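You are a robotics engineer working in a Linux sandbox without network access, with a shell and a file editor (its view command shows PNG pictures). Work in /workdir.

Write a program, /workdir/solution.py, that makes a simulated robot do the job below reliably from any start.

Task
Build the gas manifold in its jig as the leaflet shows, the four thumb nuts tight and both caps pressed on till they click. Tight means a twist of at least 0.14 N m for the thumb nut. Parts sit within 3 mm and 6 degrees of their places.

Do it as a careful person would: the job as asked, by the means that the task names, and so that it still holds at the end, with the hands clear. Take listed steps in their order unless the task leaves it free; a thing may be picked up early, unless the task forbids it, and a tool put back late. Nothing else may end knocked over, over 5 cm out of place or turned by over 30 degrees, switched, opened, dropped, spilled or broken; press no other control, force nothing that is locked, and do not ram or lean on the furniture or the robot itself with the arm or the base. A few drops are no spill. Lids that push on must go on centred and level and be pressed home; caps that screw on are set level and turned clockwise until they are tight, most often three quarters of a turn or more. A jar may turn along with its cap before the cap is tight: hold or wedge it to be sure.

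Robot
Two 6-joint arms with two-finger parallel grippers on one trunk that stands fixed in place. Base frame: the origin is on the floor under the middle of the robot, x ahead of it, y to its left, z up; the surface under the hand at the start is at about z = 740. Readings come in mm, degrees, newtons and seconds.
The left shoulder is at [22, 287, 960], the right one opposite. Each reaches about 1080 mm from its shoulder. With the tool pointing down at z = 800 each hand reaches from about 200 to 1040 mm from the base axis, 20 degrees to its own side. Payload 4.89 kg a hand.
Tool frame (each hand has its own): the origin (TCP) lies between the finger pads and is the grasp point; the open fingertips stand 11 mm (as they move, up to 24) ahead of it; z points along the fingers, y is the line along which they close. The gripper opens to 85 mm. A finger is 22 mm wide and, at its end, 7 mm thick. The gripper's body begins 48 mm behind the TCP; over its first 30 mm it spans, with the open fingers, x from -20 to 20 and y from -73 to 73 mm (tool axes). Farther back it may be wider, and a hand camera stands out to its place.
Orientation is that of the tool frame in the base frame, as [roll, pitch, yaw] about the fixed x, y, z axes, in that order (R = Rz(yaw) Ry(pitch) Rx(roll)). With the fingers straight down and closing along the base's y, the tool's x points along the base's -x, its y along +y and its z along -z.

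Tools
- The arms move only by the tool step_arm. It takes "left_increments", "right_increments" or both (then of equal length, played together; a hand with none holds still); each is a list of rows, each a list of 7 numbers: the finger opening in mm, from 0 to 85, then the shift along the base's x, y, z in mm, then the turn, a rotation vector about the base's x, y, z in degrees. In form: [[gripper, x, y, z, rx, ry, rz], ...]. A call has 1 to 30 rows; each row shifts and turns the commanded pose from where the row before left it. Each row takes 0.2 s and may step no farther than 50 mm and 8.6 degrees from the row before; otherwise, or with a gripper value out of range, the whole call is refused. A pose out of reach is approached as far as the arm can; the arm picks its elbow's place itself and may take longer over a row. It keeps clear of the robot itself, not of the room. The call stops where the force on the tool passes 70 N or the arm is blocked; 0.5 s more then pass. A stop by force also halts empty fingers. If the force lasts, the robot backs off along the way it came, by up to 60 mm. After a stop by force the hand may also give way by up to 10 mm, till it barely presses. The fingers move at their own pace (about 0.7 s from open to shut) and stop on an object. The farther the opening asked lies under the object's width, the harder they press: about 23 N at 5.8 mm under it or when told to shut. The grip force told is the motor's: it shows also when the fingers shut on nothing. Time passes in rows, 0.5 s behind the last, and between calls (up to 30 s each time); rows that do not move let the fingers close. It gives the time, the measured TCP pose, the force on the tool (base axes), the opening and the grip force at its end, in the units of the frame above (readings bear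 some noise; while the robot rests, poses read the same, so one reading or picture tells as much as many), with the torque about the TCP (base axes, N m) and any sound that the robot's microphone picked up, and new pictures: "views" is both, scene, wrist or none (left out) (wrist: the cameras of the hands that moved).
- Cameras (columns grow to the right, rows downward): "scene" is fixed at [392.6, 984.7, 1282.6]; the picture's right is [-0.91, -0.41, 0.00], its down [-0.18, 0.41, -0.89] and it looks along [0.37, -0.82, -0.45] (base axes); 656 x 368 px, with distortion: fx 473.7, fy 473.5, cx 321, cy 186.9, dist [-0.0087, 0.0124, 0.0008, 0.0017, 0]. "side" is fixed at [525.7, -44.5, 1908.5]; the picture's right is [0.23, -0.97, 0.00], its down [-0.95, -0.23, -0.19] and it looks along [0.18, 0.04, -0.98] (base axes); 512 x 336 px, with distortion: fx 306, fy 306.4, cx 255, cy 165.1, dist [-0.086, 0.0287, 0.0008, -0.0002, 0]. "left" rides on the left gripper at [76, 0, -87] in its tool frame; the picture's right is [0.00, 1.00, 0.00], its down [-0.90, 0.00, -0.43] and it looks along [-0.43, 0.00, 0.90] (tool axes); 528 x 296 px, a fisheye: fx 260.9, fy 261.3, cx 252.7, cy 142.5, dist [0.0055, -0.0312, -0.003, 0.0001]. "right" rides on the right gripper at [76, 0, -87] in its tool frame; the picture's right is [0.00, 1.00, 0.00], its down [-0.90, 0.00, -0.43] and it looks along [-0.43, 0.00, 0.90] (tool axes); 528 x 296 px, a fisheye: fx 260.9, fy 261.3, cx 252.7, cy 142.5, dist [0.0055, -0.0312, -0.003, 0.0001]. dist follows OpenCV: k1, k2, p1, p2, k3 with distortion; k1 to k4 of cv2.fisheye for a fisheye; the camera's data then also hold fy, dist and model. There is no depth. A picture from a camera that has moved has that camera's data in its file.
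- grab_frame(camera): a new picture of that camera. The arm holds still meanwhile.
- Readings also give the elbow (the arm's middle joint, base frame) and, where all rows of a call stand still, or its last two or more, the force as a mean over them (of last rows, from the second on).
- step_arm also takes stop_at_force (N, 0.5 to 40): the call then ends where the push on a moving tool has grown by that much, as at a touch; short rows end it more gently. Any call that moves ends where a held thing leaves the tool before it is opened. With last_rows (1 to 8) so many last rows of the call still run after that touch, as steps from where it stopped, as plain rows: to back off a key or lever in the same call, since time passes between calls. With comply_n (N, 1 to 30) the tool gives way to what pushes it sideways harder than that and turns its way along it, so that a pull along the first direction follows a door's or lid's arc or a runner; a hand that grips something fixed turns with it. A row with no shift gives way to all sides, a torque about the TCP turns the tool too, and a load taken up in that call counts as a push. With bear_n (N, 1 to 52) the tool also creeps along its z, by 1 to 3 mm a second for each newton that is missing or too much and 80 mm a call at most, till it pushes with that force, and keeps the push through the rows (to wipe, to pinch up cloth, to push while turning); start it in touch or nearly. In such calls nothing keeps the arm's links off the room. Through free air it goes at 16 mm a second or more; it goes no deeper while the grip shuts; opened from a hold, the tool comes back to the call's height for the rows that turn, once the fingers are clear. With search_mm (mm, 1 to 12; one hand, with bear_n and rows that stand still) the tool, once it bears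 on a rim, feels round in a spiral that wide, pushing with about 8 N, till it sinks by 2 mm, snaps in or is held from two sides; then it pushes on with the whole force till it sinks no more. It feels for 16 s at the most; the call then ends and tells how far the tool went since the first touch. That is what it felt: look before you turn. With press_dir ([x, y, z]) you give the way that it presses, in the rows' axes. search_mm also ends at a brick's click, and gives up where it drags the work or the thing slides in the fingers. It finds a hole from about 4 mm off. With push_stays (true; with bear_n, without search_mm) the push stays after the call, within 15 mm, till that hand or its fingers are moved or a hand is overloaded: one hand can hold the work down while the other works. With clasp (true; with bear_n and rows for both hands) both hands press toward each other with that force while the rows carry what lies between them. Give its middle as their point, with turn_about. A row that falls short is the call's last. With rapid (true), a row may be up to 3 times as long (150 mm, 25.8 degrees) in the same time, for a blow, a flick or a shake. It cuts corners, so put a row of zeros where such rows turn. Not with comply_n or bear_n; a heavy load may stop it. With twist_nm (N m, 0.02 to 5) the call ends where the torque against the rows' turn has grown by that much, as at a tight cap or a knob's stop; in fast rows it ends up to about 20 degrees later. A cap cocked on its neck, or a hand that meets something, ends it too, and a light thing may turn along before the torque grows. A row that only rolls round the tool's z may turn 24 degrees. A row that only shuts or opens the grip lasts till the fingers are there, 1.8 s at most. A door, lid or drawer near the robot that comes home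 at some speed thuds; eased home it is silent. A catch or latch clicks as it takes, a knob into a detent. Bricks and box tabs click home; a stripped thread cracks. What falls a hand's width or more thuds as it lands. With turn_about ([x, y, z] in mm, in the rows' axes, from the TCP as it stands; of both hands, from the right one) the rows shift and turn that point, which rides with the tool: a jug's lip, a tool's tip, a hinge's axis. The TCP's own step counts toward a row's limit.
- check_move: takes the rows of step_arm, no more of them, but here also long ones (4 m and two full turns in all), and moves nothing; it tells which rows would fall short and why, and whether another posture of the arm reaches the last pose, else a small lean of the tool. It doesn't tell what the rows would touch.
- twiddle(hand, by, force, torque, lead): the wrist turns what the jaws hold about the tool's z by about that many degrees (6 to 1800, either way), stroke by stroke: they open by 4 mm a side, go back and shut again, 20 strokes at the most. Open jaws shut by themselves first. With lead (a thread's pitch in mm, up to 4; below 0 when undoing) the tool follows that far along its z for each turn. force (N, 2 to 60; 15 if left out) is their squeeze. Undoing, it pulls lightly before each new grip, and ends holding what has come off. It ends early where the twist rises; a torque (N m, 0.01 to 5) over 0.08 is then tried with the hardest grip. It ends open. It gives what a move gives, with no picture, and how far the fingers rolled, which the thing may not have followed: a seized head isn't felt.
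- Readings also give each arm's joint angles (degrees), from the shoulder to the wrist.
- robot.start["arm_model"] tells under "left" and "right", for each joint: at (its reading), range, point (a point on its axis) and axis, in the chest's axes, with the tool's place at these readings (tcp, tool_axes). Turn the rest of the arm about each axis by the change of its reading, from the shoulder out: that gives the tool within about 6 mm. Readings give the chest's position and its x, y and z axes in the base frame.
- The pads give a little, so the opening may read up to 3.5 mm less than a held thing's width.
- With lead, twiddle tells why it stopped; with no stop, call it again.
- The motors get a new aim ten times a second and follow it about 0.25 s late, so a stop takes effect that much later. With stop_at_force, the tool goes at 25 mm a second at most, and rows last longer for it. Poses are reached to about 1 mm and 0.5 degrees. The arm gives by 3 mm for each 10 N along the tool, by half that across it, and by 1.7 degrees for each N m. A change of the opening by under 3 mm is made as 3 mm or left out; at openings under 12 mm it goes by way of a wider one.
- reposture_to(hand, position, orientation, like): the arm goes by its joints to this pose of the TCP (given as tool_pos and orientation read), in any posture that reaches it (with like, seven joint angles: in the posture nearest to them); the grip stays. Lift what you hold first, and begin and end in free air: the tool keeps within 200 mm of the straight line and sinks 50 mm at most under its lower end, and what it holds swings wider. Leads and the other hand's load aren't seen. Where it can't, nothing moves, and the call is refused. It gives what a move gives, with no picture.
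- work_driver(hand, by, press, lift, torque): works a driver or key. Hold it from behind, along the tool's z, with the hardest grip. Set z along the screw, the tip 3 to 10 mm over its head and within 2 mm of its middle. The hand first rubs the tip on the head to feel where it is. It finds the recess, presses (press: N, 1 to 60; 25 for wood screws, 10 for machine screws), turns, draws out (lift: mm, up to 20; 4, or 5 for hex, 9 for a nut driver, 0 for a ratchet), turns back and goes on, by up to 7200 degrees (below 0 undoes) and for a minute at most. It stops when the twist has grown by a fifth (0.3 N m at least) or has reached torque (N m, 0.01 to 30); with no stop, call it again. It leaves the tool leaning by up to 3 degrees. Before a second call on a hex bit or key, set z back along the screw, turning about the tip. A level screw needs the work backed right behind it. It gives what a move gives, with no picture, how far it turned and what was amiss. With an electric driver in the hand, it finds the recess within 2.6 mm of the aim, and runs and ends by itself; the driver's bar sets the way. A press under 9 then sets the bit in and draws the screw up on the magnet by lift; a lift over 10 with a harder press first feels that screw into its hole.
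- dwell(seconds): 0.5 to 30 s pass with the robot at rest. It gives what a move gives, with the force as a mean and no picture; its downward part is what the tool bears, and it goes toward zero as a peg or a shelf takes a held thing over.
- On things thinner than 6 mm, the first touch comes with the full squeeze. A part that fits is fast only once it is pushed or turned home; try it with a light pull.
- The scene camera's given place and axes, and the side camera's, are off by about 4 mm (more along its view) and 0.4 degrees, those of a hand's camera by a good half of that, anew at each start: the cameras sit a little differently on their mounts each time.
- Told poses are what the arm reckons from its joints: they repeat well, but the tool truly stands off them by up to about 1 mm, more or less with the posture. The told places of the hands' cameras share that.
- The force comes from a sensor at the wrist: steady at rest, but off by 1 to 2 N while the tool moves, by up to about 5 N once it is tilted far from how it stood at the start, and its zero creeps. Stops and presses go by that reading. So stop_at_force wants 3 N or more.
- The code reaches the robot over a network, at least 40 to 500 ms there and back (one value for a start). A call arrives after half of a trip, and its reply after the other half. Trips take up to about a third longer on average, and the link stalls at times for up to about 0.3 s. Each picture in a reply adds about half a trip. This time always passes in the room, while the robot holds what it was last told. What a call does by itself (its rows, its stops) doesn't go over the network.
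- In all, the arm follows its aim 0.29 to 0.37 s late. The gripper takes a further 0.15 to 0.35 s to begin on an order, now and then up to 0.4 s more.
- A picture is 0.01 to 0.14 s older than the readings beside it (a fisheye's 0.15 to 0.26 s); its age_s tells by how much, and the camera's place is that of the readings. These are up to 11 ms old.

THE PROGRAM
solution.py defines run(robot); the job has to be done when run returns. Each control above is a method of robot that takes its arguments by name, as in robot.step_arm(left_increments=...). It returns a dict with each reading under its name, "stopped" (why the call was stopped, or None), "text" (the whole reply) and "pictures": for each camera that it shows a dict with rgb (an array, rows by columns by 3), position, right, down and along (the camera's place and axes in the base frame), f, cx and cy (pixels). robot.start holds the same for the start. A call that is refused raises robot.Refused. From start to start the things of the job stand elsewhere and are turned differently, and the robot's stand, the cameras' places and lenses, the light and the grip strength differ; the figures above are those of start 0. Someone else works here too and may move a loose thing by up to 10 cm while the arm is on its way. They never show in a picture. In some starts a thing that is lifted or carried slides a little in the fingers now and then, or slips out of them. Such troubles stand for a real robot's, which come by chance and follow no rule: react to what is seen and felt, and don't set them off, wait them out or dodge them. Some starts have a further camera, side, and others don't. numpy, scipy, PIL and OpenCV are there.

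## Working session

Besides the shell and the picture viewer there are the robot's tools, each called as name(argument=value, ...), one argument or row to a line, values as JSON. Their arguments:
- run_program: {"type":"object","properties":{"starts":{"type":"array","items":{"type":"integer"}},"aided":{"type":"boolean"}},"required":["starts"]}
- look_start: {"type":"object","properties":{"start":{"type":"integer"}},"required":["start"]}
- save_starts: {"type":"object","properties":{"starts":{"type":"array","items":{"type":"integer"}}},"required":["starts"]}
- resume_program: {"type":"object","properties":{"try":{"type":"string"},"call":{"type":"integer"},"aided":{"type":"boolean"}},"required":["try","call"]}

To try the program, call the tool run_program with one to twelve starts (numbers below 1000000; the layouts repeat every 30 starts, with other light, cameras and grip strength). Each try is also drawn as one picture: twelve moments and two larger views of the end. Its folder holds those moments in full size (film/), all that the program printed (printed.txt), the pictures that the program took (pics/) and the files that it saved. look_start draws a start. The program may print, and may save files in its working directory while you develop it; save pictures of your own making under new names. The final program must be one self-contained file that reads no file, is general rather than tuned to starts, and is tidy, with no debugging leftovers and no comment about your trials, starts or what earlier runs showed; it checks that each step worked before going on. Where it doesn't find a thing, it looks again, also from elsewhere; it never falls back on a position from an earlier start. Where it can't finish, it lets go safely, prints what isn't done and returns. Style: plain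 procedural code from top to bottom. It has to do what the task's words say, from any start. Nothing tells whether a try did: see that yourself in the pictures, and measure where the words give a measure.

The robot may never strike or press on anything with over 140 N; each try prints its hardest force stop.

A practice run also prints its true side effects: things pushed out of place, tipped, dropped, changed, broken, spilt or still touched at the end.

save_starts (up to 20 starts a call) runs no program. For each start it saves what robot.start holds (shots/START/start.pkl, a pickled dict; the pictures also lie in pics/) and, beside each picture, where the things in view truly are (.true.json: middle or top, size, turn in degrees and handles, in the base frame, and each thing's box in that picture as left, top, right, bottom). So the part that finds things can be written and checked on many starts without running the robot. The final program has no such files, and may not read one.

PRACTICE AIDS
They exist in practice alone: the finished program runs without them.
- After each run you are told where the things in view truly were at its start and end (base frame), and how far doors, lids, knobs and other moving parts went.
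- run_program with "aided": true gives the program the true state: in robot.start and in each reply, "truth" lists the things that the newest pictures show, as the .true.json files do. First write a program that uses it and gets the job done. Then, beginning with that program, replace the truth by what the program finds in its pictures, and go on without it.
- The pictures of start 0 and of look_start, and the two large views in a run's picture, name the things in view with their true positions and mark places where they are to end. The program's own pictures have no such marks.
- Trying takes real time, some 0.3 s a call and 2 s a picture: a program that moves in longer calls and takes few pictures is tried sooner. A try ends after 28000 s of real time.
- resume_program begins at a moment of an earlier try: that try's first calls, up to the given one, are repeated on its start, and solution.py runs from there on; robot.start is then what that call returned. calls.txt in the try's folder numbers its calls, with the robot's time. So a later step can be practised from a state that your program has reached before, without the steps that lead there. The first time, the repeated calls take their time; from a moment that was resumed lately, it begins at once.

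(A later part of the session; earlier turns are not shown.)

```bash
cd /workdir && wc -l src/*.py && cat build.sh && cat src/a_geom.py src/b_models.py
```

```text
  159 src/a_geom.py
  190 src/b_models.py
  523 src/c_vision.py
  208 src/d_arms.py
  134 src/e_plan.py
  367 src/f_job.py
    7 src/y_notight.py
    5 src/y_survey.py
   87 src/z_dev.py
 1680 total
#!/bin/bash
# usage: build.sh [final | extra dev files]
cd /workdir
if [ "$1" = final ]; then cat src/[a-f]_*.py > solution.py; else cat src/[a-f]_*.py src/z_dev.py "$@" > solution.py; fi
python -c "exec(open('solution.py').read())" && wc -l solution.py
"""Builds the gas manifold in its jig.

The hand cameras survey the table and are calibrated on the jig. Then, in the leaflet's
order, each part is found, looked at from close by, gripped, felt into its seat and checked.
Lengths are in mm, angles in degrees, and poses are 4 x 4 matrices in the base frame.
"""
import functools

import cv2
import numpy as np
from scipy import ndimage
from scipy.spatial.transform import Rotation

X, Y, UP = np.eye(3)
TABLE = 740.0
world = {}


# ---------------------------------------------------------------- poses

def turn(vector):
    """Rotation matrix of a rotation vector in degrees."""
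    return cv2.Rodrigues(np.radians(np.asarray(vector, float)))[0]


def turn_vector(matrix):
    return Rotation.from_matrix(matrix).as_rotvec(degrees=True)


def pose(position=(0, 0, 0), rotation=None):
    result = np.eye(4)
    result[:3, 3] = position
    if rotation is not None:
        result[:3, :3] = rotation
    return result


def yawed(degrees, position=(0, 0, 0)):
    return pose(position, turn(degrees * UP))


def inverse(p):
    return pose(-p[:3, :3].T @ p[:3, 3], p[:3, :3].T)


def apply(p, points):
    return np.asarray(points, float) @ p[:3, :3].T + p[:3, 3]


def shifted(p, shift):
    return pose(p[:3, 3] + shift, p[:3, :3])


def turned_about(p, vector, point):
    rotation = turn(vector)
    return pose(point + rotation @ (p[:3, 3] - point), rotation @ p[:3, :3])


def unit(v):
    return v / (np.linalg.norm(v, axis=-1, keepdims=True) + 1e-12)


def angle(a, b):
    return np.degrees(np.arccos(np.clip((unit(a) * unit(b)).sum(-1), -1, 1)))


def swing(a, b):
    """The shortest rotation vector that turns direction a into b."""
    axis = np.cross(a, b)
    return (unit(axis) if axis.any() else X) * angle(a, b)


def distance(a, b):
    return float(np.linalg.norm(np.subtract(a, b)))


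def ramp(value, low, high):
    return np.clip((value - low) / (high - low), 0, 1)


# ---------------------------------------------------------------- shapes

def extrude(outline, axis, start, end):
    """A convex solid is a pair of matching polygons."""
    outline = np.array(outline, float)
    return np.array([np.insert(outline, axis, start, 1), np.insert(outline, axis, end, 1)])


def box(x, y, z):
    return extrude([(x[0], y[0]), (x[1], y[0]), (x[1], y[1]), (x[0], y[1])], 2, *z)


def circle(centre, radius, sides=20):
    a = 2 * np.pi * (np.arange(sides) + 0.5) / sides
    return np.array(centre, float) + radius * np.c_[np.cos(a), np.sin(a)]


def rod(axis, centre, start, end, radius, end_radius=None):
    """Cylinder or cone along a coordinate axis."""
    return np.array([np.insert(circle(centre, radius), axis, start, 1),
                     np.insert(circle(centre, end_radius or radius), axis, end, 1)])


def shape(solids, rings=(), spacing=2.0):
    """Face planes and edge samples of convex solids; rings (x, y, z, radius) are marks on top faces."""
    planes, skins, samples = [], [], []
    for low, high in solids:
        sides = np.arange(len(low))
        after = np.roll(sides, -1)
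        normals = unit(np.vstack([np.cross(low[after] - low, high - low),
                                  [np.cross(end[1] - end[0], end[2] - end[1]) for end in (low, high)]]))
        on_face = np.vstack([low, low[0], high[0]])
        normals *= np.sign(((on_face - (low + high).mean(0) / 2) * normals).sum(1))[:, None]
        planes.append(np.c_[normals, (normals * on_face).sum(1)])
        start, end = np.vstack([low, high, low]), np.vstack([low[after], high[after], high])
        face1 = normals[np.tile(sides, 3)]
        face2 = normals[np.r_[0 * sides - 2, 0 * sides - 1, np.roll(sides, 1)]]
        counts = np.maximum(np.round(np.linalg.norm(end - start, axis=1) / spacing), 1).astype(int)
        edge = np.repeat(np.arange(len(counts)), counts)
        share = np.concatenate([(np.arange(count) + 0.5) / count for count in counts])
        points = start[edge] + (end - start)[edge] * share[:, None]
        samples.append(np.c_[points, unit(end - start)[edge], face1[edge], face2[edge]])
        skins.append(np.vstack([low, high, points[counts[edge] * spacing > 60][::3]]))
    for x, y, z, radius in rings:
        samples += [[[x + radius * u, y + radius * v, z, -v, u, 0, *UP, u, v, 0]] for u, v in circle((0, 0), 1)]
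    points, along, face1, face2 = np.split(np.vstack(samples), 4, 1)
    skin = np.vstack(skins)
    return {"planes": planes, "all_planes": np.vstack(planes),
            "first_planes": np.cumsum([0] + [len(p) for p in planes[:-1]]),
            "skin": skin, "skin_cuts": np.cumsum([len(s) for s in skins[:-1]], dtype=int),
            "points": points, "along": along, "face1": face1, "face2": face2,
            "middle": points.mean(0), "radius": np.linalg.norm(skin - points.mean(0), axis=1).max()}


def hidden(body, points, eye):
    """Which points the body hides from the eye (all in the body's frame)."""
    normals, offsets = body["all_planes"][:, :3], body["all_planes"][:, 3] - 0.15
    rate = unit(eye - points) @ normals.T
    rate[np.abs(rate) < 1e-9] = 1e-9
    crossing = (offsets - points @ normals.T) / rate
    enter = np.maximum.reduceat(np.where(rate < 0, crossing, 0), body["first_planes"], 1)
    leave = np.minimum.reduceat(np.where(rate > 0, crossing, 1e6), body["first_planes"], 1)
    return (np.maximum(enter, 0) < leave).any(1)


def visible_edges(body, eye, outline_only):
    """The edge samples that show from the eye, and the direction that leads off the body at each."""
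    towards = unit(eye - body["points"])
    front1, front2 = ((towards * body[face]).sum(1) > 0 for face in ("face1", "face2"))
    sharp = (body["face1"] * body["face2"]).sum(1) < 0.6
    index = np.flatnonzero((front1 != front2) | (front1 & sharp & (not outline_only)))
    points, towards = body["points"][index], towards[index]
    outward = unit(np.cross(towards, body["along"][index]))
    outward *= np.sign((outward * (body["face1"] + body["face2"])[index]).sum(1))[:, None]
    probes = points + 0.4 * outward - 500 * unit(eye - points - 0.4 * outward) if outline_only else points
    shown = ~hidden(body, probes, eye)
    return points[shown], outward[shown]


# ---------------------------------------------------------------- the things of the job

POCKETS = (112.5, 37.5, -37.5, -112.5)
PLATE_TOP, VALVE_TOP, REST_TOP, TRAY_TOP, PEG_SHOULDER = 12.0, 38.0, 33.3, 8.0, 22.0
STUD, TEST_POINT, INLET, TUBE = 19.5, 145.5, -197.0, 17.2
NUT_TOP, THREAD_LENGTH, THREAD_LEAD, TIGHT = 74.85, 4.7, 0.8, 0.2


def jig_blocks():
    """The blue pockets, pipe rests and end stop. The origin lies amid the pockets."""
    solids = [extrude([(181.4, 12), (191.6, 12), (191.6, 59), (185.2, 59), (181.4, 53.4)], 0, -12, 12)]
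    for s in (-1, 1):
        wall = np.array([(0, 12), (6, 12), (6, 19), (1.4, 19), (0, 16.6)]) * (s, 1)
        for y in POCKETS:
            solids += [extrude(wall + (y + s * 12.6, 0), 0, -33.6, 33.6),
                       extrude(wall + (s * 27.6, 0), 1, y - 12.6, y + 12.6)]
        ear = np.array([(22.9, REST_TOP), (29.8, REST_TOP), (29.8, 45), (25.65, 45), (22.9, 40.6)])
        solids.append(box((-29.8, 29.8), (s * 149.2, s * 170.8), (12, REST_TOP)))
        solids += [extrude(ear * (side, 1), 1, s * 149.2, s * 170.8) for side in (-1, 1)]
    return solids


def jig_shape():
    screws = [(x, y, PLATE_TOP + 0.5, 4.35) for x in (-57, 57) for y in (-213.5, 188.5)]
    return shape([box((-65, 65), (-221.5, 196.5), (0, PLATE_TOP))] + jig_blocks(), screws, 3.0)


def tray_shape():
    solids = [box((-49.4, 49.4), (-84.5, 84.5), (0, TRAY_TOP))]
    for y in (-60, -20, 20, 60):
        solids += [rod(2, (-26, y), TRAY_TOP, PEG_SHOULDER, 5.3), rod(2, (-26, y), PEG_SHOULDER, 28, 3),
                   rod(2, (22.4, y), TRAY_TOP, 16, 2)]
    return shape(solids, [(x, y, TRAY_TOP + 0.5, 4.35) for x in (-41, 41) for y in (-76.2, 76.2)], 3.0)


def valve_shape():
    """The long spindle points along -x."""
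    def slab(x, y, z, chamfer):
        corners = [(x - chamfer, -y), (x, chamfer - y), (x, y - chamfer), (x - chamfer, y)]
        return [(s * u, s * v, z) for s in (1, -1) for u, v in corners]
    axis = (0, 16.3)
    return shape([np.array([slab(26.9, 12, 0, 2), slab(26.9, 12, 24, 2)]),
                  np.array([slab(26.9, 12, 24, 2), slab(24.9, 10, 26, 0.8)]),
                  rod(0, axis, -26.9, -36, 7.7), rod(0, axis, -36, -58.3, 3.6),
                  rod(0, axis, 26.9, 34, 6.6), rod(0, axis, 34, 43.2, 5), rod(2, (0, 0), 26, 36, 3.2),
                  rod(2, (-STUD, 0), 26, 35, 2.35), rod(2, (STUD, 0), 26, 40, 2.5)])


def saddle_shape():
    solids = [box((-6, 6), (-9, 9), (21.15, 23))]
    for s in (-1, 1):
        solids += [box((s * 9.05, s * 10.9), (-9, 9), (0, 17.5)), box((s * 10.9, s * 13.5), (-9, 9), (0, 1.85)),
                   extrude([(s * 10.9, 17.5), (s * 6, 23), (s * 5.3, 21.15), (s * 9.05, 16.8)], 1, -9, 9),
                   rod(2, (s * STUD, 0), 0, 1.85, 8.17)]
    return shape(solids)


def pipe_shape():
    """The origin lies between the feet, and the closed end points along +y."""
    def section(a):
        return [(u, INLET + 13 - (13 + v) * np.sin(a), TUBE + 13 - (13 + v) * np.cos(a)) for u, v in circle((0, 0), 8.2)]
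    cuts = np.linspace(INLET + 13, 172, 10)
    solids = [rod(1, (0, TUBE), start, end, 8.2) for start, end in zip(cuts, cuts[1:])]
    solids += [np.array([section(a), section(a + np.pi / 6)]) for a in np.arange(3) * np.pi / 6]
    solids += [box((-22, 22), (y - 7.5, y + 7.5), (0, 2)) for y in (-160, 160)]
    return shape(solids + [rod(1, (0, TUBE), 172, 181, 8.8), rod(2, (0, INLET), TUBE + 13, 45, 8.2),
                           rod(2, (0, INLET), 45, 66.5, 10), rod(2, (0, TEST_POINT), 22, 29, 7),
                           rod(2, (0, TEST_POINT), 29, 41.5, 4.2)], spacing=3.0)


def fingertip(opening):
    """How far the fingertips stand ahead of the TCP."""
    return float(np.interp(opening, [0, 20, 30, 40, 60, 85], [23.8, 24.1, 23.3, 22.1, 18.7, 10.5]))


@functools.lru_cache(None)
def gripper(opening):
    """Shapes of the fingers, of their links and of the bulk of the hand, in the tool frame."""
    y, z = opening / 2, fingertip(opening)
    knuckle = np.interp(opening, [0, 40, 85], [62, 67, 72]), np.interp(opening, [0, 40, 85], [-62, -72, -90])
    fingers, links = [], []
    for s in (-1, 1):
        fingers += [box((-11, 11), (s * y, s * (y + 7)), (z - 38, z)),
                    box((-9, 9), (s * (y + 7), s * (y + 12.5)), (z - 38, z - 5))]
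        follower = [(y - 1, z - 38), (y + 13, z - 38), (y + 34, z - 45), (y + 36, z - 56), (y - 1, z - 56)]
        coupler = [(y + 34, z - 45), knuckle, (knuckle[0] - 14, knuckle[1]), (y + 22, z - 52)]
        inner = [(y - 1, z - 46), (y + 14, z - 46), (24, -80), (5, -80)]
        links += [extrude(np.array(outline) * (s, 1), 0, -half, half)
                  for outline, half in ((follower, 14), (coupler, 12), (inner, 19.5))]
    links.append(box((-15, 15), (-25, 25), (-70, -48)))
    bulk = [box((-20, 20), (-40, 40), (-100, -66)), rod(2, (0, 0), -200, -100, 40),
            box((-55, -29), (-19, 19), (-120, -80)),
            extrude([(64, -94), (89, -82), (100, -105), (38, -126), (38, -114)], 1, -14, 14)]
    return {"tips": shape(fingers, spacing=3.5)["points"], "in_view": shape(fingers + links, spacing=50.0),
            "bulk": shape(links + bulk, spacing=12.0)["points"]}


def pinches(centre, width, closing, tilts, holds, roll=0):
    """Grips that close along an axis of the part and come from above it, or tilted about that axis.

    A hold tells how far the pads reach past the centre, how far they stand aside, and its cost.
    """
    grips = []
    for tilt in tilts:
        rolled = turn(roll * np.cross(closing, UP))
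        z = rolled @ turn(tilt * closing) @ -UP
        for y in (rolled @ closing, rolled @ -closing):
            x = np.cross(y, z)
            for depth, aside, cost in holds:
                tcp = centre + (depth - fingertip(width)) * z + aside * x
                grips.append({"tool": pose(tcp, np.c_[x, y, z]), "width": width, "cost": cost,
                              "centre": np.array(centre, float), "face": y})
    return grips


def rest(down, rank, leans=((0, 0, 0),)):
    """A way to lie. Rank counts the regrips back to upright; let go at one of the leans, it falls this way."""
    return {"down": unit(np.array(down, float)), "rank": rank, "leans": leans}


def grip_table(grips, symmetry):
    return {"grips": grips, "symmetry": symmetry, "turns": np.array([yawed(a) for a in range(0, 360, symmetry)]),
            **{key + "s": np.array([grip[key] for grip in grips]) for key in ("tool", "width", "cost")}}


def part(body, paint, symmetry, rests, grips, entry, drop, push):
    """entry: height over the seat where it meets its guides; drop: how far it may fall home; push: newtons."""
    return dict(grip_table(grips, symmetry), body=body, paint=paint, rests=rests, entry=entry, drop=drop, push=push)


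def cap_part(paint, radius, height, entry):
    body = shape([rod(2, (0, 0), 0, height - 1, radius), rod(2, (0, 0), height - 1, height, radius, radius - 1)])
    grips = pinches((0, 0, height - 7), 2 * radius, Y, (0, 8, 16, 24, 32, 45), [(4, 0, 0), (0, 0, 1)])
    grips += pinches((0, 0, height / 2), 2 * radius, Y, (45, 135), [(1, 0, 2), (2, 6, 3), (2, -6, 3)])
    return part(body, paint, 15, [rest(-UP, 0), rest(X, 1), rest(UP, 2)], grips, entry, 0, 26)


def make_parts():
    corners = [(2, 7, 2), (2, -7, 2)]
    valve = pinches((0, 0, 17), 24, Y, (0, 10, -10, 20, -20, 30, -30, 40, -40), [(6, 0, 0), (1, 0, 1)])
    seal = pinches((0, 0, 2), 14, Y, (0, 8, 16, 24, 32), [(3.2, 0, 0), (1.2, 0, 1), (1, 7, 2), (1, -7, 2)])
    saddle = pinches((0, 0, 17), 18, Y, (0, 10, 20, 30, 40, 48), [(2, 0, 0), (-1, 0, 1)])
    saddle += pinches((0, 0, 12), 18, Y, (55, 70, 85, 100, 115, 130, 145, 180), [(3, 0, 1)] + corners)
    nut = pinches((0, 0, 30), 22, Y, (0, 20, 28, 35, 42, 50), [(4, 0, 0), (1.5, 0, 1)] + corners)
    nut += pinches((0, 0, 30), 22, Y, (62, 77, 95, 112, 125, 137), [(4, 0, 3), (2, 7, 3.5), (2, -7, 3.5)])
    nut += pinches((0, 0, 17.5), 35, Y, (0,), [(0, 0, 4), (0, 7, 4), (0, -7, 4), (-2, 9, 5), (-2, -9, 5)], 90)
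    nut += pinches((0, 0, 9), 11, Y, (105, 125, 145), [(2, 0, 1), (2, 7, 2), (2, -7, 2)])
    pipe = []
    for side in (-1, 1):
        valve += pinches((-39, 0, 16.3), 15.4, Y, (0,), [(2, 0, 3)], side * 68)
        saddle += pinches((0, 2.5 * side, 13), 21.8, X, side * np.array([8, 22, 34, 45, 56, 66]),
                          [(2, 0, 3), (0, 0, 3.5)])
    for roll in (12, -12, 24, -24):
        valve += [dict(grip, face=np.sign(grip["face"][1]) * Y)
                  for grip in pinches((0, 0, 17), 26.5, Y, (0, 15, -15, 30, -30), [(4, 0, 3)], roll)]
    for roll in (0, 10, -10, 20, -20, 30, -30, 65, -65):
        pipe += pinches((0, -12, TUBE), 17, X, (0, 12, -12, 24, -24), [(8, 0, 0), (4, 0, 1)], roll)
    return {
        "valve": part(valve_shape(), "brass", 360,
                      [rest(-UP, 0, [0 * X, 22 * X, -22 * X]), rest(Y, 1), rest(-Y, 1)], valve, 7, 2, 10),
        "seal": part(shape([rod(2, (0, 0), 0, 4, 7)]), "red", 15, [rest(-UP, 0), rest(X, 1)], seal, 10, 4, 6),
        "pipe": part(pipe_shape(), "black", 360,
                     [rest(-UP, 0, [0 * Y, 35 * Y, -35 * Y]), rest((65, 0, 12), 1), rest((-65, 0, 12), 1)],
                     pipe, 19, 1, 12),
        "saddle": part(saddle_shape(), "brass", 180,
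                       [rest(-UP, 0, [0 * Y, 20 * Y, 40 * Y]), rest(Y, 1), rest((0.7, 0, 0.72), 1), rest(UP, 2)],
                       saddle, 18, 7.5, 8),
        "nut": part(shape([rod(2, (0, 0), 0, 25, 5.5), rod(2, (0, 0), 25, 35, 11)]), "brass", 15,
                    [rest((25, 0, -5.5), 0, [0 * Y, 20 * Y]), rest(UP, 1), rest(-UP, 1)], nut, 7.5, 0, 6),
        "test point cap": cap_part("green", 7.45, 17, 10.5),
        "inlet cap": cap_part("yellow", 13.4, 18, 13),
    }


def make_seats():
    """Where the parts go in the jig's frame, in the leaflet's order. A nut's seat is the top of its thread."""
    places = [("valve", (0, y, PLATE_TOP)) for y in POCKETS] + [("seal", (0, y, VALVE_TOP)) for y in POCKETS]
    places += [("pipe", (0, 0, REST_TOP))] + [("saddle", (0, y, VALVE_TOP)) for y in POCKETS]
    places += [("nut", (STUD, y, NUT_TOP + THREAD_LENGTH - 35)) for y in POCKETS]
    places += [("test point cap", (0, TEST_POINT, 64.5)), ("inlet cap", (0, INLET, 87))]
    return [{"kind": kind, "place": np.array(place, float), "thing": None, "shift": np.zeros(3),
             "searches": 0, "done": False} for kind, place in places]


JIG, JIG_BLOCKS, TRAY, PARTS = jig_shape(), shape(jig_blocks()), tray_shape(), make_parts()
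LEAFLET = shape([extrude([(0, 0), (190, 0), (150, 260)], 1, -210, 210)], spacing=8.0)
PIPE_INLET = shape([rod(2, (0, INLET), TUBE, 66.5, 8)])
PROBE = grip_table([grip for tilt in (0, 3, 6) for grip in pinches((0, 0, 0), 0, Y, (tilt,), [(-0.19 * tilt, 0, tilt)])], 30)
TWIST = grip_table([grip for tilt in (0, 1.5, 3) for grip in pinches((0, 0, 30), 22, Y, (tilt,), [(3.5, 0, tilt)])], 30)
```

```bash
cd /workdir && cat src/c_vision.py
```

```text
# ---------------------------------------------------------------- pictures

def project(view, points):
    q = (np.asarray(points, float) - view["pose"][:3, 3]) @ view["pose"][:3, :3]
    radius = np.hypot(q[..., 0], q[..., 1]) + 1e-9
    theta = np.arctan2(radius, q[..., 2])
    bent = theta * np.polyval(view["bend"], np.minimum(theta, 1.4) ** 2)
    return q[..., :2] * (bent / radius)[..., None] * view["focal"] + view["centre"]


def at_height(view, pixels, z):
    """The points at height z that these pixels show."""
    m = (np.asarray(pixels, float) - view["centre"]) / view["focal"]
    theta = bent = np.hypot(m[..., 0], m[..., 1]) + 1e-9
    for _ in range(5):
        theta = bent / np.polyval(view["bend"], np.minimum(theta, 1.4) ** 2)
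    rays = np.concatenate([m * (np.sin(theta) / bent)[..., None], np.cos(theta)[..., None]], -1)
    rays = rays @ view["pose"][:3, :3].T
    eye = view["pose"][:3, 3]
    return eye + rays * ((z - eye[2]) / np.minimum(rays[..., 2], -0.05))[..., None]


def pixel_size(view, point):
    return distance(point, view["pose"][:3, 3]) / view["focal"][0]


def sample(image, pixels):
    pixels = pixels.astype(np.float32).reshape(len(pixels), -1, 2)
    return cv2.remap(image.astype(np.float32, copy=False), pixels[..., 0], pixels[..., 1], cv2.INTER_LINEAR)


def grown(mask, pixels):
    return cv2.dilate(mask.astype(np.uint8), np.ones((2 * pixels + 1,) * 2, np.uint8)) > 0


def draw(body, pixels, size):
    """The silhouette of a body whose skin lies at these pixels."""
    mask = np.zeros(size, np.uint8)
    for piece in np.split(np.round(pixels * 8).astype(np.int32), body["skin_cuts"]):
        cv2.fillConvexPoly(mask, cv2.convexHull(piece), 1, cv2.LINE_8, 3)
    return mask > 0


def silhouette(view, body, where):
    return draw(body, project(view, apply(where, body["skin"])), view["lens"].shape)


def crop(image, corner, size):
    """A window of the image, with zeros where it reaches past the edge."""
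    shift = np.float32([[1, 0, -corner[0]], [0, 1, -corner[1]]])
    return cv2.warpAffine(image, shift, (int(size[0]), int(size[1])), flags=cv2.INTER_NEAREST)


def aim_view(view):
    """Sets the camera's pose from the told one and the arm's calibration, and leaves out the fingers."""
    arm = view["arm"]
    view["pose"] = shifted(view["told"] @ arm["mount"], arm["offset"] - arm["bias"])
    view["tool"] = shifted(view["told_tool"], arm["offset"])
    hand = silhouette(view, gripper(round(view["opening"]))["in_view"], view["tool"])
    view["usable"] = view["free"] = view["lens"] & ~grown(hand, 4)


def make_view(arm, picture):
    """A picture with its lightness, warmth and redness measured against the table top."""
    left, _, right = np.linalg.svd(np.array([picture[axis] for axis in ("right", "down", "along")]).T)
    rgb = cv2.GaussianBlur(picture["rgb"].astype(np.float32), (0, 0), 0.6)
    pixels = np.stack(np.meshgrid(np.arange(rgb.shape[1]), np.arange(rgb.shape[0])), -1)
    view = {"arm": arm, "told": pose(picture["position"], left @ right), "opening": arm["opening"],
            "told_tool": shifted(arm["tool"], -arm["offset"]), "bend": np.r_[picture["dist"][::-1], 1],
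            "focal": np.array([picture["f"], picture["fy"]]), "centre": np.array([picture["cx"], picture["cy"]])}
    view["lens"] = np.pad(np.linalg.norm(pixels[2:-2, 2:-2] - view["centre"], axis=2) < 0.99 * picture["f"], 2)
    aim_view(view)
    r, g, b = cv2.split(np.log(rgb + 12))
    colours = np.dstack([(r + g + b) / 3, (r + g) / 2 - b, r - g])
    ground = at_height(view, pixels[::2, ::2], TABLE)
    near = view["usable"][::2, ::2] & (np.abs(ground[..., 0] - 830) < 230) & (np.abs(ground[..., 1]) < 620)
    seen = colours[::2, ::2][near & (colours[::2, ::2, 0] > 4.3)]
    if arm["table"] is None:
        arm["table"] = np.percentile(seen, (50, 30, 50), axis=0).diagonal()
    for _ in range(4):
        alike = seen[np.abs(seen[:, 1] - arm["table"][1]) < 0.04]
        if len(alike) > 1500:
            arm["table"] = np.median(alike, 0)
    view["colours"] = (colours - arm["table"]).astype(np.float32)
    view["blue"] = view["colours"][..., 1] < -0.3
    view["bare"] = (np.abs(view["colours"]) < (0.5, 0.04, 0.04)).all(2)
    view["glare"] = rgb[..., 0] > 243
    return view


def painted(strength, least):
    """1 where a colour has over half the strength of the patch that it belongs to, else 0."""
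    return ramp(strength / np.maximum(cv2.dilate(strength, np.ones((5, 5), np.uint8)), least), 0.35, 0.65)


def mark_parts(view):
    """Adds maps of where the picture shows parts, by their paint, and leaves out all but the table."""
    light, warm, red = cv2.split(view["colours"])
    pixels = np.stack(np.meshgrid(np.arange(light.shape[1]), np.arange(light.shape[0])), -1)
    view["usable"] &= heights_at(world["top"], at_height(view, pixels, TABLE))
    view["usable"] &= ~grown(silhouette(view, LEAFLET, world["leaflet"]), 5)
    over, glare = warm.copy(), view["glare"]
    for body, where in ((JIG, world["jig"]), (TRAY, world["tray"])):
        plate = grown(silhouette(view, body, where), 2)
        white = warm[plate & view["usable"] & (np.abs(warm - 0.08) < 0.12)]
        over -= cv2.blur(plate.astype(np.float32), (3, 3)) * (np.median(white) if len(white) > 200 else 0.12)
        glare = glare & ~grown(plate, 2)
    dark = painted(np.minimum(-light, 1.6), 1.6) * (warm > -0.12)
    view["red"] = painted(1 - np.exp(-red), 0.35) * (warm < 1.6 * red)
    for outline in cv2.findContours((view["red"] > 0.9).astype(np.uint8), cv2.RETR_EXTERNAL, cv2.CHAIN_APPROX_SIMPLE)[0]:
        cv2.fillConvexPoly(view["red"], cv2.convexHull(outline), 1)
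    view["green"] = painted(1 - np.exp(red), 0.35) * ramp(warm, -0.25, -0.1)
    view["yellow"] = painted(1 - np.exp(-warm), 0.6) * grown(warm > 0.6 - 0.8 * np.minimum(light + 0.3, 0), 3)
    view["brass"] = view["black"] = np.max([painted(np.minimum(over, 0.5), 0.13), dark, glare], 0)
    view["seeds"] = {"brass": (over > 0.12) & (np.abs(red) < 0.25) & (light > -0.9), "black": dark > 0.5}
    mask_things([view], [])


def mask_things(views, things, paint=None):
    """Leaves out of the views what these things cover, as far as it could be taken for this paint."""
    for view in views:
        covered = np.zeros_like(view["usable"])
        for thing in things:
            its = PARTS[thing["kind"]]
            if paint in ("brass", "black", None, its["paint"]):
                covered |= silhouette(view, its["body"], thing["pose"])
        view["free"] = view["usable"] & ~grown(covered, 3)
        view["known"] = (view["free"] & ~view["blue"]).astype(np.float32)


def find_edges(view, body, where, reach, paint):
    """Looks across the body's edges in the picture: of a part only the outline, of a fixture all."""
    eye = view["pose"][:3, 3]
    points, outward = visible_edges(body, apply(inverse(where), eye), paint is not None)
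    points, outward = apply(where, points), outward @ where[:3, :3].T
    pixels = project(view, points)
    keep = sample(view["free"], pixels)[:, 0] > 0.99 if len(points) else np.zeros(0, bool)
    if paint:
        back = inverse(world["jig"])
        keep[keep] = ~hidden(JIG_BLOCKS, apply(back, points[keep]), apply(back, eye))
    if keep.sum() < 4:
        return None
    points, outward, pixels = points[keep], outward[keep], pixels[keep]
    jacobian = np.stack([project(view, points + 0.1 * axis) - pixels for axis in np.eye(3)], 2) * 10
    along = unit(np.einsum("nij,nj->ni", jacobian, np.cross(outward, unit(eye - points))))
    across = np.c_[-along[:, 1], along[:, 0]]
    across *= np.sign(np.einsum("ni,nij,nj->n", across, jacobian, outward))[:, None]
    reach = max(1.5, reach / pixel_size(view, points.mean(0)))
    steps = np.arange(-np.ceil(reach) - 1, np.ceil(reach) + 1.1, 0.5)
    lines = pixels[:, None] + steps[:, None] * across[:, None]
    profile = sum(sample(view["colours"], lines + k * along[:, None]) for k in (-1, 0, 1)) / 3
    slope = np.linalg.norm((profile[:, 2:] - profile[:, :-2]) * (1, 2.5, 1.5), axis=2)
    middle, steps, lines = slope[:, 1:-1], steps[2:-2], lines[:, 2:-2]
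    score = np.minimum(middle, 0.2 + 0.1 * middle) * ((middle >= slope[:, 2:]) & (middle > slope[:, :-2]))
    trust = ramp(middle, 0.03, 0.12)
    if paint:
        inner, outer = lines - 1.2 * across[:, None], lines + 3 * across[:, None]
        trust *= ramp(sample(view[paint], inner) - sample(view[paint], outer), 0.2, 0.7)
        trust *= sample(view["free"], outer)
    score *= trust * np.exp(-0.8 * (steps / reach) ** 2)
    row, best = np.arange(len(points)), score.argmax(1)
    a, b, c = (slope[row, best + k] for k in range(3))
    offsets = steps[best] + np.clip(0.25 * (a - c) / np.minimum(a - 2 * b + c, -1e-6), -0.3, 0.3)
    return points, np.einsum("ni,nij->nj", across, jacobian), offsets, trust[row, best] * (score[row, best] > 0), reach


def fit(body, where, views, spread, reaches, paint=None, axes=np.eye(3), calibrate=False):
    """Moves the body's pose till its edges lie on the pictures'. spread: how far it may be off, per axis.

    The arm's own error lets each view slide a little against the last one.
    With calibrate, the camera's place on the hand is fitted too.
    """
    arm, wrists = views[-1]["arm"], [apply(view["tool"], -WRIST * UP) for view in views]
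    slack = [min(0.03 + 0.003 * distance(wrist, wrists[-1]), 0.7) if view["arm"] is arm else 1.2
             for view, wrist in zip(views, wrists)]
    spread = np.r_[spread, np.repeat((3, 0.4) if calibrate else (0, 0), 3), np.repeat(slack, 3)] + 1e-4
    total = np.zeros(len(spread))
    for reach in reaches:
        centre, rows = apply(where, body["middle"]), []
        for i, view in enumerate(views):
            found = find_edges(view, body, where, reach, paint)
            if found:
                points, gain, offsets, trust, pixels = found
                eye, camera = view["pose"][:3, 3], view["pose"][:3, :3]
                slide = np.zeros((len(points), 3 * len(views)))
                slide[:, 3 * i:3 * i + 3] = gain
                rows.append(np.c_[gain @ axes, np.radians(np.cross(points - centre, gain) @ axes), -gain @ camera,
                                  np.radians(np.cross(gain, points - eye) @ camera), slide,
                                  offsets, trust, np.full(len(points), pixels)])
        if not rows:
            break
        rows = np.vstack(rows)
        matrix, (offsets, trust, pixels) = rows[:, :-3], rows[:, -3:].T
        step = np.zeros(len(spread))
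        for scale in (1, 0.6, 0.4, 0.3, 0.3):
            weighted = matrix.T * trust / (1 + ((offsets - matrix @ step) / (scale * pixels)) ** 2)
            step = np.linalg.solve(weighted @ matrix + np.diag(spread ** -2), weighted @ offsets - total / spread ** 2)
        total[:12] += step[:12]
        where = shifted(turned_about(where, axes @ step[3:6], centre), axes @ step[:3])
        if calibrate:
            arm["mount"] = arm["mount"] @ pose(step[6:9], turn(step[9:12]))
            for view in views:
                aim_view(view)
    return where


def cover(kind, where, view, play):
    """Lays a part's silhouette on the picture's marks, up to play mm off its place.

    Gives the shared, the joint and the visible area as shares of the silhouette, and the level shift.
    """
    body, centre = PARTS[kind]["body"], apply(where, PARTS[kind]["body"]["middle"])
    pixels, scale = project(view, apply(where, body["skin"])), pixel_size(view, centre)
    ring, play = int(7 / scale) + 2, int(round(play / scale))
    corner = np.floor(pixels.min(0)).astype(int) - ring
    size = np.minimum(np.ceil(pixels.max(0)).astype(int) + ring - corner, 900)
    inside = draw(body, pixels - corner, size[::-1]).astype(np.float32)
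    known, marks = (crop(view[name], corner - play, size + 2 * play) for name in ("known", PARTS[kind]["paint"]))
    marks *= known
    gain = cv2.matchTemplate(2 * marks - known, inside, cv2.TM_CCORR)
    gain -= 0.01 * np.hypot(*(np.indices(gain.shape) - play))
    row, column = np.unravel_index(gain.argmax(), gain.shape)
    known, marks = (image[row:row + size[1], column:column + size[0]] for image in (known, marks))
    areas = np.array([(marks * inside).sum(), (known * inside + marks * (grown(inside, ring) - inside)).sum(),
                      (known * inside).sum()]) / (inside.sum() + 1)
    return areas, at_height(view, project(view, centre) + (column - play, row - play), centre[2]) - centre


def overlap(kind, where, views):
    """How well a part in this pose and the pictures cover each other, from 0 to 1, and how much of it shows."""
    both, either, shown = sum(cover(kind, where, view, 1.5)[0] for view in views)
    return both / (either + 0.05), shown


# ---------------------------------------------------------------- the table seen from above

MAP_CORNER, MAP_SIZE = np.array([400, -850]), (950, 1700)


def heights_at(heights, points):
    cells = np.clip(np.round(points[..., :2] - MAP_CORNER), 0, np.subtract(MAP_SIZE, 1)).astype(int)
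    return heights[cells[..., 0], cells[..., 1]]


def add_heights(heights, body, where):
    """Raises a map of 1 mm cells to the body's top, widened by a little."""
    for planes, skin in zip(body["planes"], np.split(apply(where, body["skin"]), body["skin_cuts"])):
        low = np.clip(np.floor(skin.min(0)[:2] - MAP_CORNER) - 1, 0, MAP_SIZE).astype(int)
        high = np.clip(np.ceil(skin.max(0)[:2] - MAP_CORNER) + 2, 0, MAP_SIZE).astype(int)
        window = np.s_[low[0]:high[0], low[1]:high[1]]
        normals = planes[:, :3] @ where[:3, :3].T
        offsets = planes[:, 3] + normals @ where[:3, 3] + 0.7 * np.hypot(normals[:, 0], normals[:, 1])
        rise = np.where(np.abs(normals[:, 2]) < 1e-4, 1e-4, normals[:, 2])
        z = (offsets - (np.moveaxis(np.mgrid[window], 0, -1) + MAP_CORNER) @ normals[:, :2].T) / rise
        top, bottom = z[..., rise > 0].min(2), z[..., rise < 0].max(2)
        heights[window] = np.maximum(heights[window], np.where(top >= bottom, np.minimum(top, skin[:, 2].max()), 0))


def fixtures():
    return [(body, world[name]) for name, body in (("jig", JIG), ("leaflet", LEAFLET), ("tray", TRAY)) if name in world]


def obstacles(without=None):
    """Height maps of all that is in the way: as it is, widened by a little, and widened by more."""
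    close = world["fixed"].copy()
    for thing in world["things"]:
        if thing is not without:
            add_heights(close, PARTS[thing["kind"]]["body"], thing["pose"])
    return [cv2.dilate(close, np.ones((size, size), np.uint8)) for size in (1, 5, 15)]


def plan_view(views, marks, z):
    """The mean of the views' marks on a 3 mm grid at height z."""
    cells = np.moveaxis(np.mgrid[:MAP_SIZE[0]:3, :MAP_SIZE[1]:3], 0, -1) + MAP_CORNER
    points = np.dstack([cells, np.full(cells.shape[:2], z)])
    hits = looks = 0
    for view, marked in zip(views, marks):
        pixels = project(view, points)
        steep = angle(points - view["pose"][:3, 3], -UP) < 62
        hits = hits + steep * sample(marked * view["free"], pixels)
        looks = looks + steep * sample(view["free"], pixels)
    return (hits / np.maximum(looks, 1)).astype(np.float32)


def match_plan(plan, body, yaws):
    """Where the body's footprint lies in a plan view, and how well it matches."""
    best = -1, None
    for yaw in yaws:
        footprint = draw(body, apply(yawed(yaw), body["skin"])[:, 1::-1] / 3 + 120, (240, 240))
        rows, columns = np.nonzero(grown(footprint, 6))
        window = np.s_[rows.min():rows.max() + 1, columns.min():columns.max() + 1]
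        ring = grown(footprint, 6) & ~footprint
        template = (footprint / footprint.sum() - ring / ring.sum())[window].astype(np.float32)
        scores = cv2.matchTemplate(plan, template, cv2.TM_CCORR)
        cell = np.unravel_index(scores.argmax(), scores.shape) - np.array([rows.min(), columns.min()]) + 120
        if scores.max() > best[0]:
            best = scores.max(), yawed(yaw, (*(MAP_CORNER + 3 * cell), TABLE))
    return best


def find_fixture(name, body, footprint, views, plan):
    score, where = match_plan(plan, footprint, range(-40, 41, 2))
    if score > 0.3:
        world[name] = fit(body, where, views, (8, 8, 0, 0, 0, 4), (8, 6, 4, 3))
    return score > 0.3


def find_jig(views):
    return find_fixture("jig", JIG, JIG_BLOCKS, views, plan_view(views, [v["blue"] for v in views], TABLE + 19))


def calibrate(views):
    """Fits each camera's place on its hand, and shifts each arm's readings so that both agree on the jig.

    The bias is the part of the camera's told place against the tool's that doesn't turn with the hand.
    """
    start = world["jig"]
    for arm in world["arms"]:
        own = [view for view in views if view["arm"] is arm]
        turning = np.vstack([np.c_[view["told_tool"][:3, :3], np.eye(3)] for view in own])
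        apart = np.concatenate([(view["told"] - view["told_tool"])[:3, 3] for view in own])
        arm["bias"] = np.linalg.lstsq(turning, apart, rcond=None)[0][3:]
        for view in own:
            aim_view(view)
        seen = fit(JIG_BLOCKS, start, own, (4, 4, 3, 0.1, 0.1, 1), (10, 7, 5, 3, 2), "blue", calibrate=True)
        seen = fit(JIG, seen, own, (4, 4, 3, 0.1, 0.1, 1), (1.5, 1.2, 0.8, 0.8), calibrate=True)
        if arm is world["arms"][0]:
            world["jig"] = pose((*seen[:2, 3], TABLE), turn(turn_vector(seen[:3, :3]) * UP))
        arm["offset"] = world["jig"][:3, 3] - seen[:3, 3]
        arm["tool"] = shifted(arm["tool"], arm["offset"])
        for view in own:
            aim_view(view)


def map_table(views):
    """Finds the table top, and on it the leaflet's stand and the tray."""
    bare = plan_view(views, [view["bare"] for view in views], TABLE)
    top = np.zeros(MAP_SIZE, np.uint8)
    cv2.fillConvexPoly(top, cv2.convexHull(cv2.findNonZero((~grown(bare < 0.6, 5)).astype(np.uint8))) * 3, 1)
    world["top"] = grown(top, 6)
    bright = plan_view(views, [ramp(view["colours"][..., 0], -0.05, 0.15) for view in views], TABLE + TRAY_TOP)
    for name, body, plan in (("leaflet", LEAFLET, bare < 0.15), ("tray", TRAY, bright), (None, None, None)):
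        world["fixed"] = np.full(MAP_SIZE, TABLE, np.float32)
        for known, where in fixtures():
            add_heights(world["fixed"], known, where)
        vacant = (world["top"] & ~grown(world["fixed"] > TABLE, 6))[::3, ::3]
        if name and not find_fixture(name, body, body, views, (plan * vacant).astype(np.float32)):
            return False
    return True


# ---------------------------------------------------------------- finding parts

def lowest(kind, rotation):
    return (PARTS[kind]["body"]["skin"] @ rotation[2]).min()


def nearest_rest(kind, where):
    """The way of lying that this pose is closest to, and by what rotation vector it gets there."""
    its = PARTS[kind]
    options = [(way, where[:3, :3] @ own[:3, :3] @ way["down"]) for way in its["rests"] for own in its["turns"]]
    way, down = min(options, key=lambda option: option[1][2])
    return way, swing(down, -UP)


def tidied(kind, where):
    """The same pose, with a round part turned about its axis till its y is level, and a seal face up."""
    if PARTS[kind]["symmetry"] > 90:
        return where
    if kind == "seal" and where[2, 2] < 0:
        where = where @ pose(4 * UP, turn(180 * X))
    z = where[:3, 2]
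    y = unit(np.cross(UP, z)) if abs(z[2]) < 0.9999 else unit(np.cross(z, X))
    return pose(where[:3, 3], np.c_[np.cross(y, z), y, z])


def supports(kind, point, radius=16):
    """Heights of the surfaces that a part near this point may lie on."""
    around = heights_at(world["fixed"], point[:2] + radius * np.mgrid[-1:1:31j, -1:1:31j].reshape(2, -1).T)
    levels, counts = np.unique(np.round(around - TABLE), return_counts=True)
    levels = set(levels[counts > 0.05 * len(around)]) or {0}
    if kind == "seal" and TRAY_TOP in levels:
        levels.add(PEG_SHOULDER)
    if abs(apply(inverse(world["jig"]), point)[0]) < 60 and PLATE_TOP in levels:
        levels.add(VALVE_TOP)
    return TABLE + np.array(sorted(levels))


def refine(kind, where, views, reaches=(4, 2.5, 1.5)):
    """Fits a part's pose: lying on a level surface, or leaning if the pictures clearly say so."""
    body, paint = PARTS[kind]["body"], PARTS[kind]["paint"]
    where = tidied(kind, where)
    free = tidied(kind, fit(body, where, views, (6, 6, 3, 8, 8, 20), reaches + (1,), paint))
    way, righting = nearest_rest(kind, free)
    lying = turned_about(free, righting, apply(free, body["middle"]))
    bottom = lying[2, 3] + lowest(kind, lying[:3, :3])
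    level = min(supports(kind, lying[:3, 3]), key=lambda z: abs(z - bottom))
    lying = fit(body, shifted(lying, (level - bottom) * UP), views, (4, 4, 0.3, 0, 0, 10), (3, 1.5, 1), paint)
    scores = [overlap(kind, option, views)[0] - 0.015 * way["rank"] for option in (lying, free)]
    middle = apply(lying, body["middle"])
    propped = len(supports(kind, middle, body["radius"])) > 1 or any(
        np.linalg.norm(apply(thing["pose"], PARTS[thing["kind"]]["body"]["points"]) - middle, axis=1).min()
        < body["radius"] + 3 for thing in world["things"])
    scores[1] -= 0.03 + 0.02 * pixel_size(views[-1], middle) if propped else 0.2
    return (scores[0], tidied(kind, lying)) if scores[0] > scores[1] else (scores[1], free)


def best_views(views, point, count=3):
    """The nearest views by one arm that show this point, the newest last."""
    def cost(view):
        around = project(view, point + 12 * np.r_[np.eye(3), -np.eye(3)])
        return pixel_size(view, point) / (sample(view["usable"], around).mean() ** 2 + 1e-6)
    costs = [cost(view) for view in views]
    arm = views[np.argmin(costs)]["arm"]
    order = [i for i in np.argsort(costs) if views[i]["arm"] is arm and costs[i] <= 2.5 * min(costs)]
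    return [views[i] for i in sorted(order[:count])]


def guesses_at(kind, point, view, views, tumbled):
    """The likeliest poses of a part about this point, for each way that it may lie."""
    its, guesses = PARTS[kind], []
    downs = [way["down"] for way in its["rests"]]
    if tumbled:
        downs = [d for d in unit(np.mgrid[-1:2, -1:2, -1:2].reshape(3, -1).T)
                 if d.any() and (its["symmetry"] > 90 or d[1] == 0 <= d[0])]
    for down in downs:
        options = []
        for yaw in range(0, its["symmetry"] if abs(down[2]) > 0.99 else 360, 15):
            rotation = turn(yaw * UP) @ turn(swing(down, -UP))
            middle = rotation @ its["body"]["middle"]
            for z in supports(kind, point) - lowest(kind, rotation):
                where = pose(at_height(view, project(view, point), z + middle[2]) - middle, rotation)
                (both, either, _), shift = cover(kind, where, view, 0.5 * its["body"]["radius"])
                options.append((both / (either + 0.05), shifted(where, shift)))
        options.sort(key=lambda option: -option[0])
        guesses += [(overlap(kind, where, views)[0], kind, where) for _, where in options[:4]]
    return guesses


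def best_fit(guesses, views, reaches):
    score, where, kind = max(((*refine(kind, where, views, reaches), kind) for _, kind, where in guesses),
                             key=lambda result: result[0])
    shown = max(overlap(kind, where, [view])[1] for view in views)
    return {"score": score, "shown": shown, "kind": kind, "pose": where, "seat": None,
            "found_with": world["last_view"]}


def identify(kinds, point, view, views):
    """The part and pose that best explain the marks that this view shows round the point."""
    views, guesses = best_views(views, point), []
    for tumbled in (False, True):
        guesses += [guess for kind in kinds for guess in guesses_at(kind, point, view, views, tumbled)]
        guesses.sort(key=lambda guess: -guess[0])
        thing = best_fit([guess for guess in guesses[:6] if guess[0] >= guesses[0][0] - 0.15], views, (5, 3, 1.5))
        if not 0.4 < thing["score"] < 0.65:
            break
    return thing


def fit_pipe(poses, views, reaches):
    """The best fit from these poses, each first slid along the pipe. The inlet tells which way round it lies."""
    def inlet_shown(where):
        marks = np.concatenate([view["black"][silhouette(view, PIPE_INLET, where) & view["free"]] for view in views])
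        return (marks.sum() + 15) / (len(marks) + 50)

    near, things = best_views(views, poses[0][:3, 3], 5), []
    for where in poses:
        slid = max((where @ pose(y * Y) for y in range(-36, 37, 6)), key=lambda p: overlap("pipe", p, near)[0])
        things.append(best_fit([(0, "pipe", slid)], near, reaches))
    return max(things, key=lambda thing: thing["score"] + 0.3 * inlet_shown(thing["pose"]))


def identify_pipe(views):
    """The pipe is the one long dark line, on the table or on the jig."""
    tube, marks, lines = shape([rod(1, (0, 0), -188, 188, 8)], spacing=50.0), [v["seeds"]["black"] for v in views], []
    for height in (TUBE, 34, 50):
        score, line = match_plan(plan_view(views, marks, TABLE + height), tube, range(0, 180, 2))
        lines.append((score, shifted(line, height * UP)))
    line = max(lines, key=lambda option: option[0])[1]
    poses = [line @ yawed(yaw) @ pose(rotation=turn(swing(way["down"], -UP))) @ pose((0, 12, -TUBE))
             for way in PARTS["pipe"]["rests"] for yaw in (0, 180)]
    return fit_pipe(poses, views, (12, 6, 3, 2))


def blobs(view, paint):
    """Middles of the patches of this paint that no known thing explains, each with how far off it is."""
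    marks = (view[paint] > 0.5) & view["free"]
    seeds = view["seeds"].get(paint, marks) & marks
    count, labels, stats, middles = cv2.connectedComponentsWithStats(marks.astype(np.uint8))
    strong = np.bincount(labels[seeds], minlength=count)
    cut = np.bincount(labels[grown(~view["free"], 1)], minlength=count) > 0
    for i in np.flatnonzero(strong > 5):
        point = at_height(view, middles[i], TABLE + 12)
        scale = pixel_size(view, point)
        if strong[i] * scale ** 2 > (70 if paint == "brass" else 40) and scale < 2.1:
            yield scale * (1 + cut[i]), point


def surplus(kind):
    """How many more parts of this kind are known than the job needs."""
    return sum(thing["kind"] == kind for thing in world["things"]) - sum(seat["kind"] == kind for seat in world["seats"])


def find_things(views):
    """Adds the parts that these views show and that are not known yet."""
    things = world["things"]
    if surplus("pipe") < 0 and len(views) > 3:
        mask_things(views, things)
        things += [thing for thing in [identify_pipe(views)] if thing["score"] > 0.5]
    for paint in ("red", "green", "yellow", "brass"):
        kinds = [kind for kind, its in PARTS.items() if its["paint"] == paint]
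        mask_things(views, things, paint)
        tried = []
        for _, point, view in sorted([(*blob, view) for view in views for blob in blobs(view, paint)],
                                     key=lambda patch: patch[0]):
            if sum(distance(point, other) < 15 for other in tried) > 1 or \
                    not any(distance(point, other) < 4 for _, other in blobs(view, paint)):
                continue
            tried.append(point)
            thing = identify(kinds, point, view, views)
            if thing["score"] > (0.55 if surplus(thing["kind"]) < 0 else 0.72) and thing["shown"] > 0.45:
                things.append(thing)
                mask_things(views, things, paint)
```

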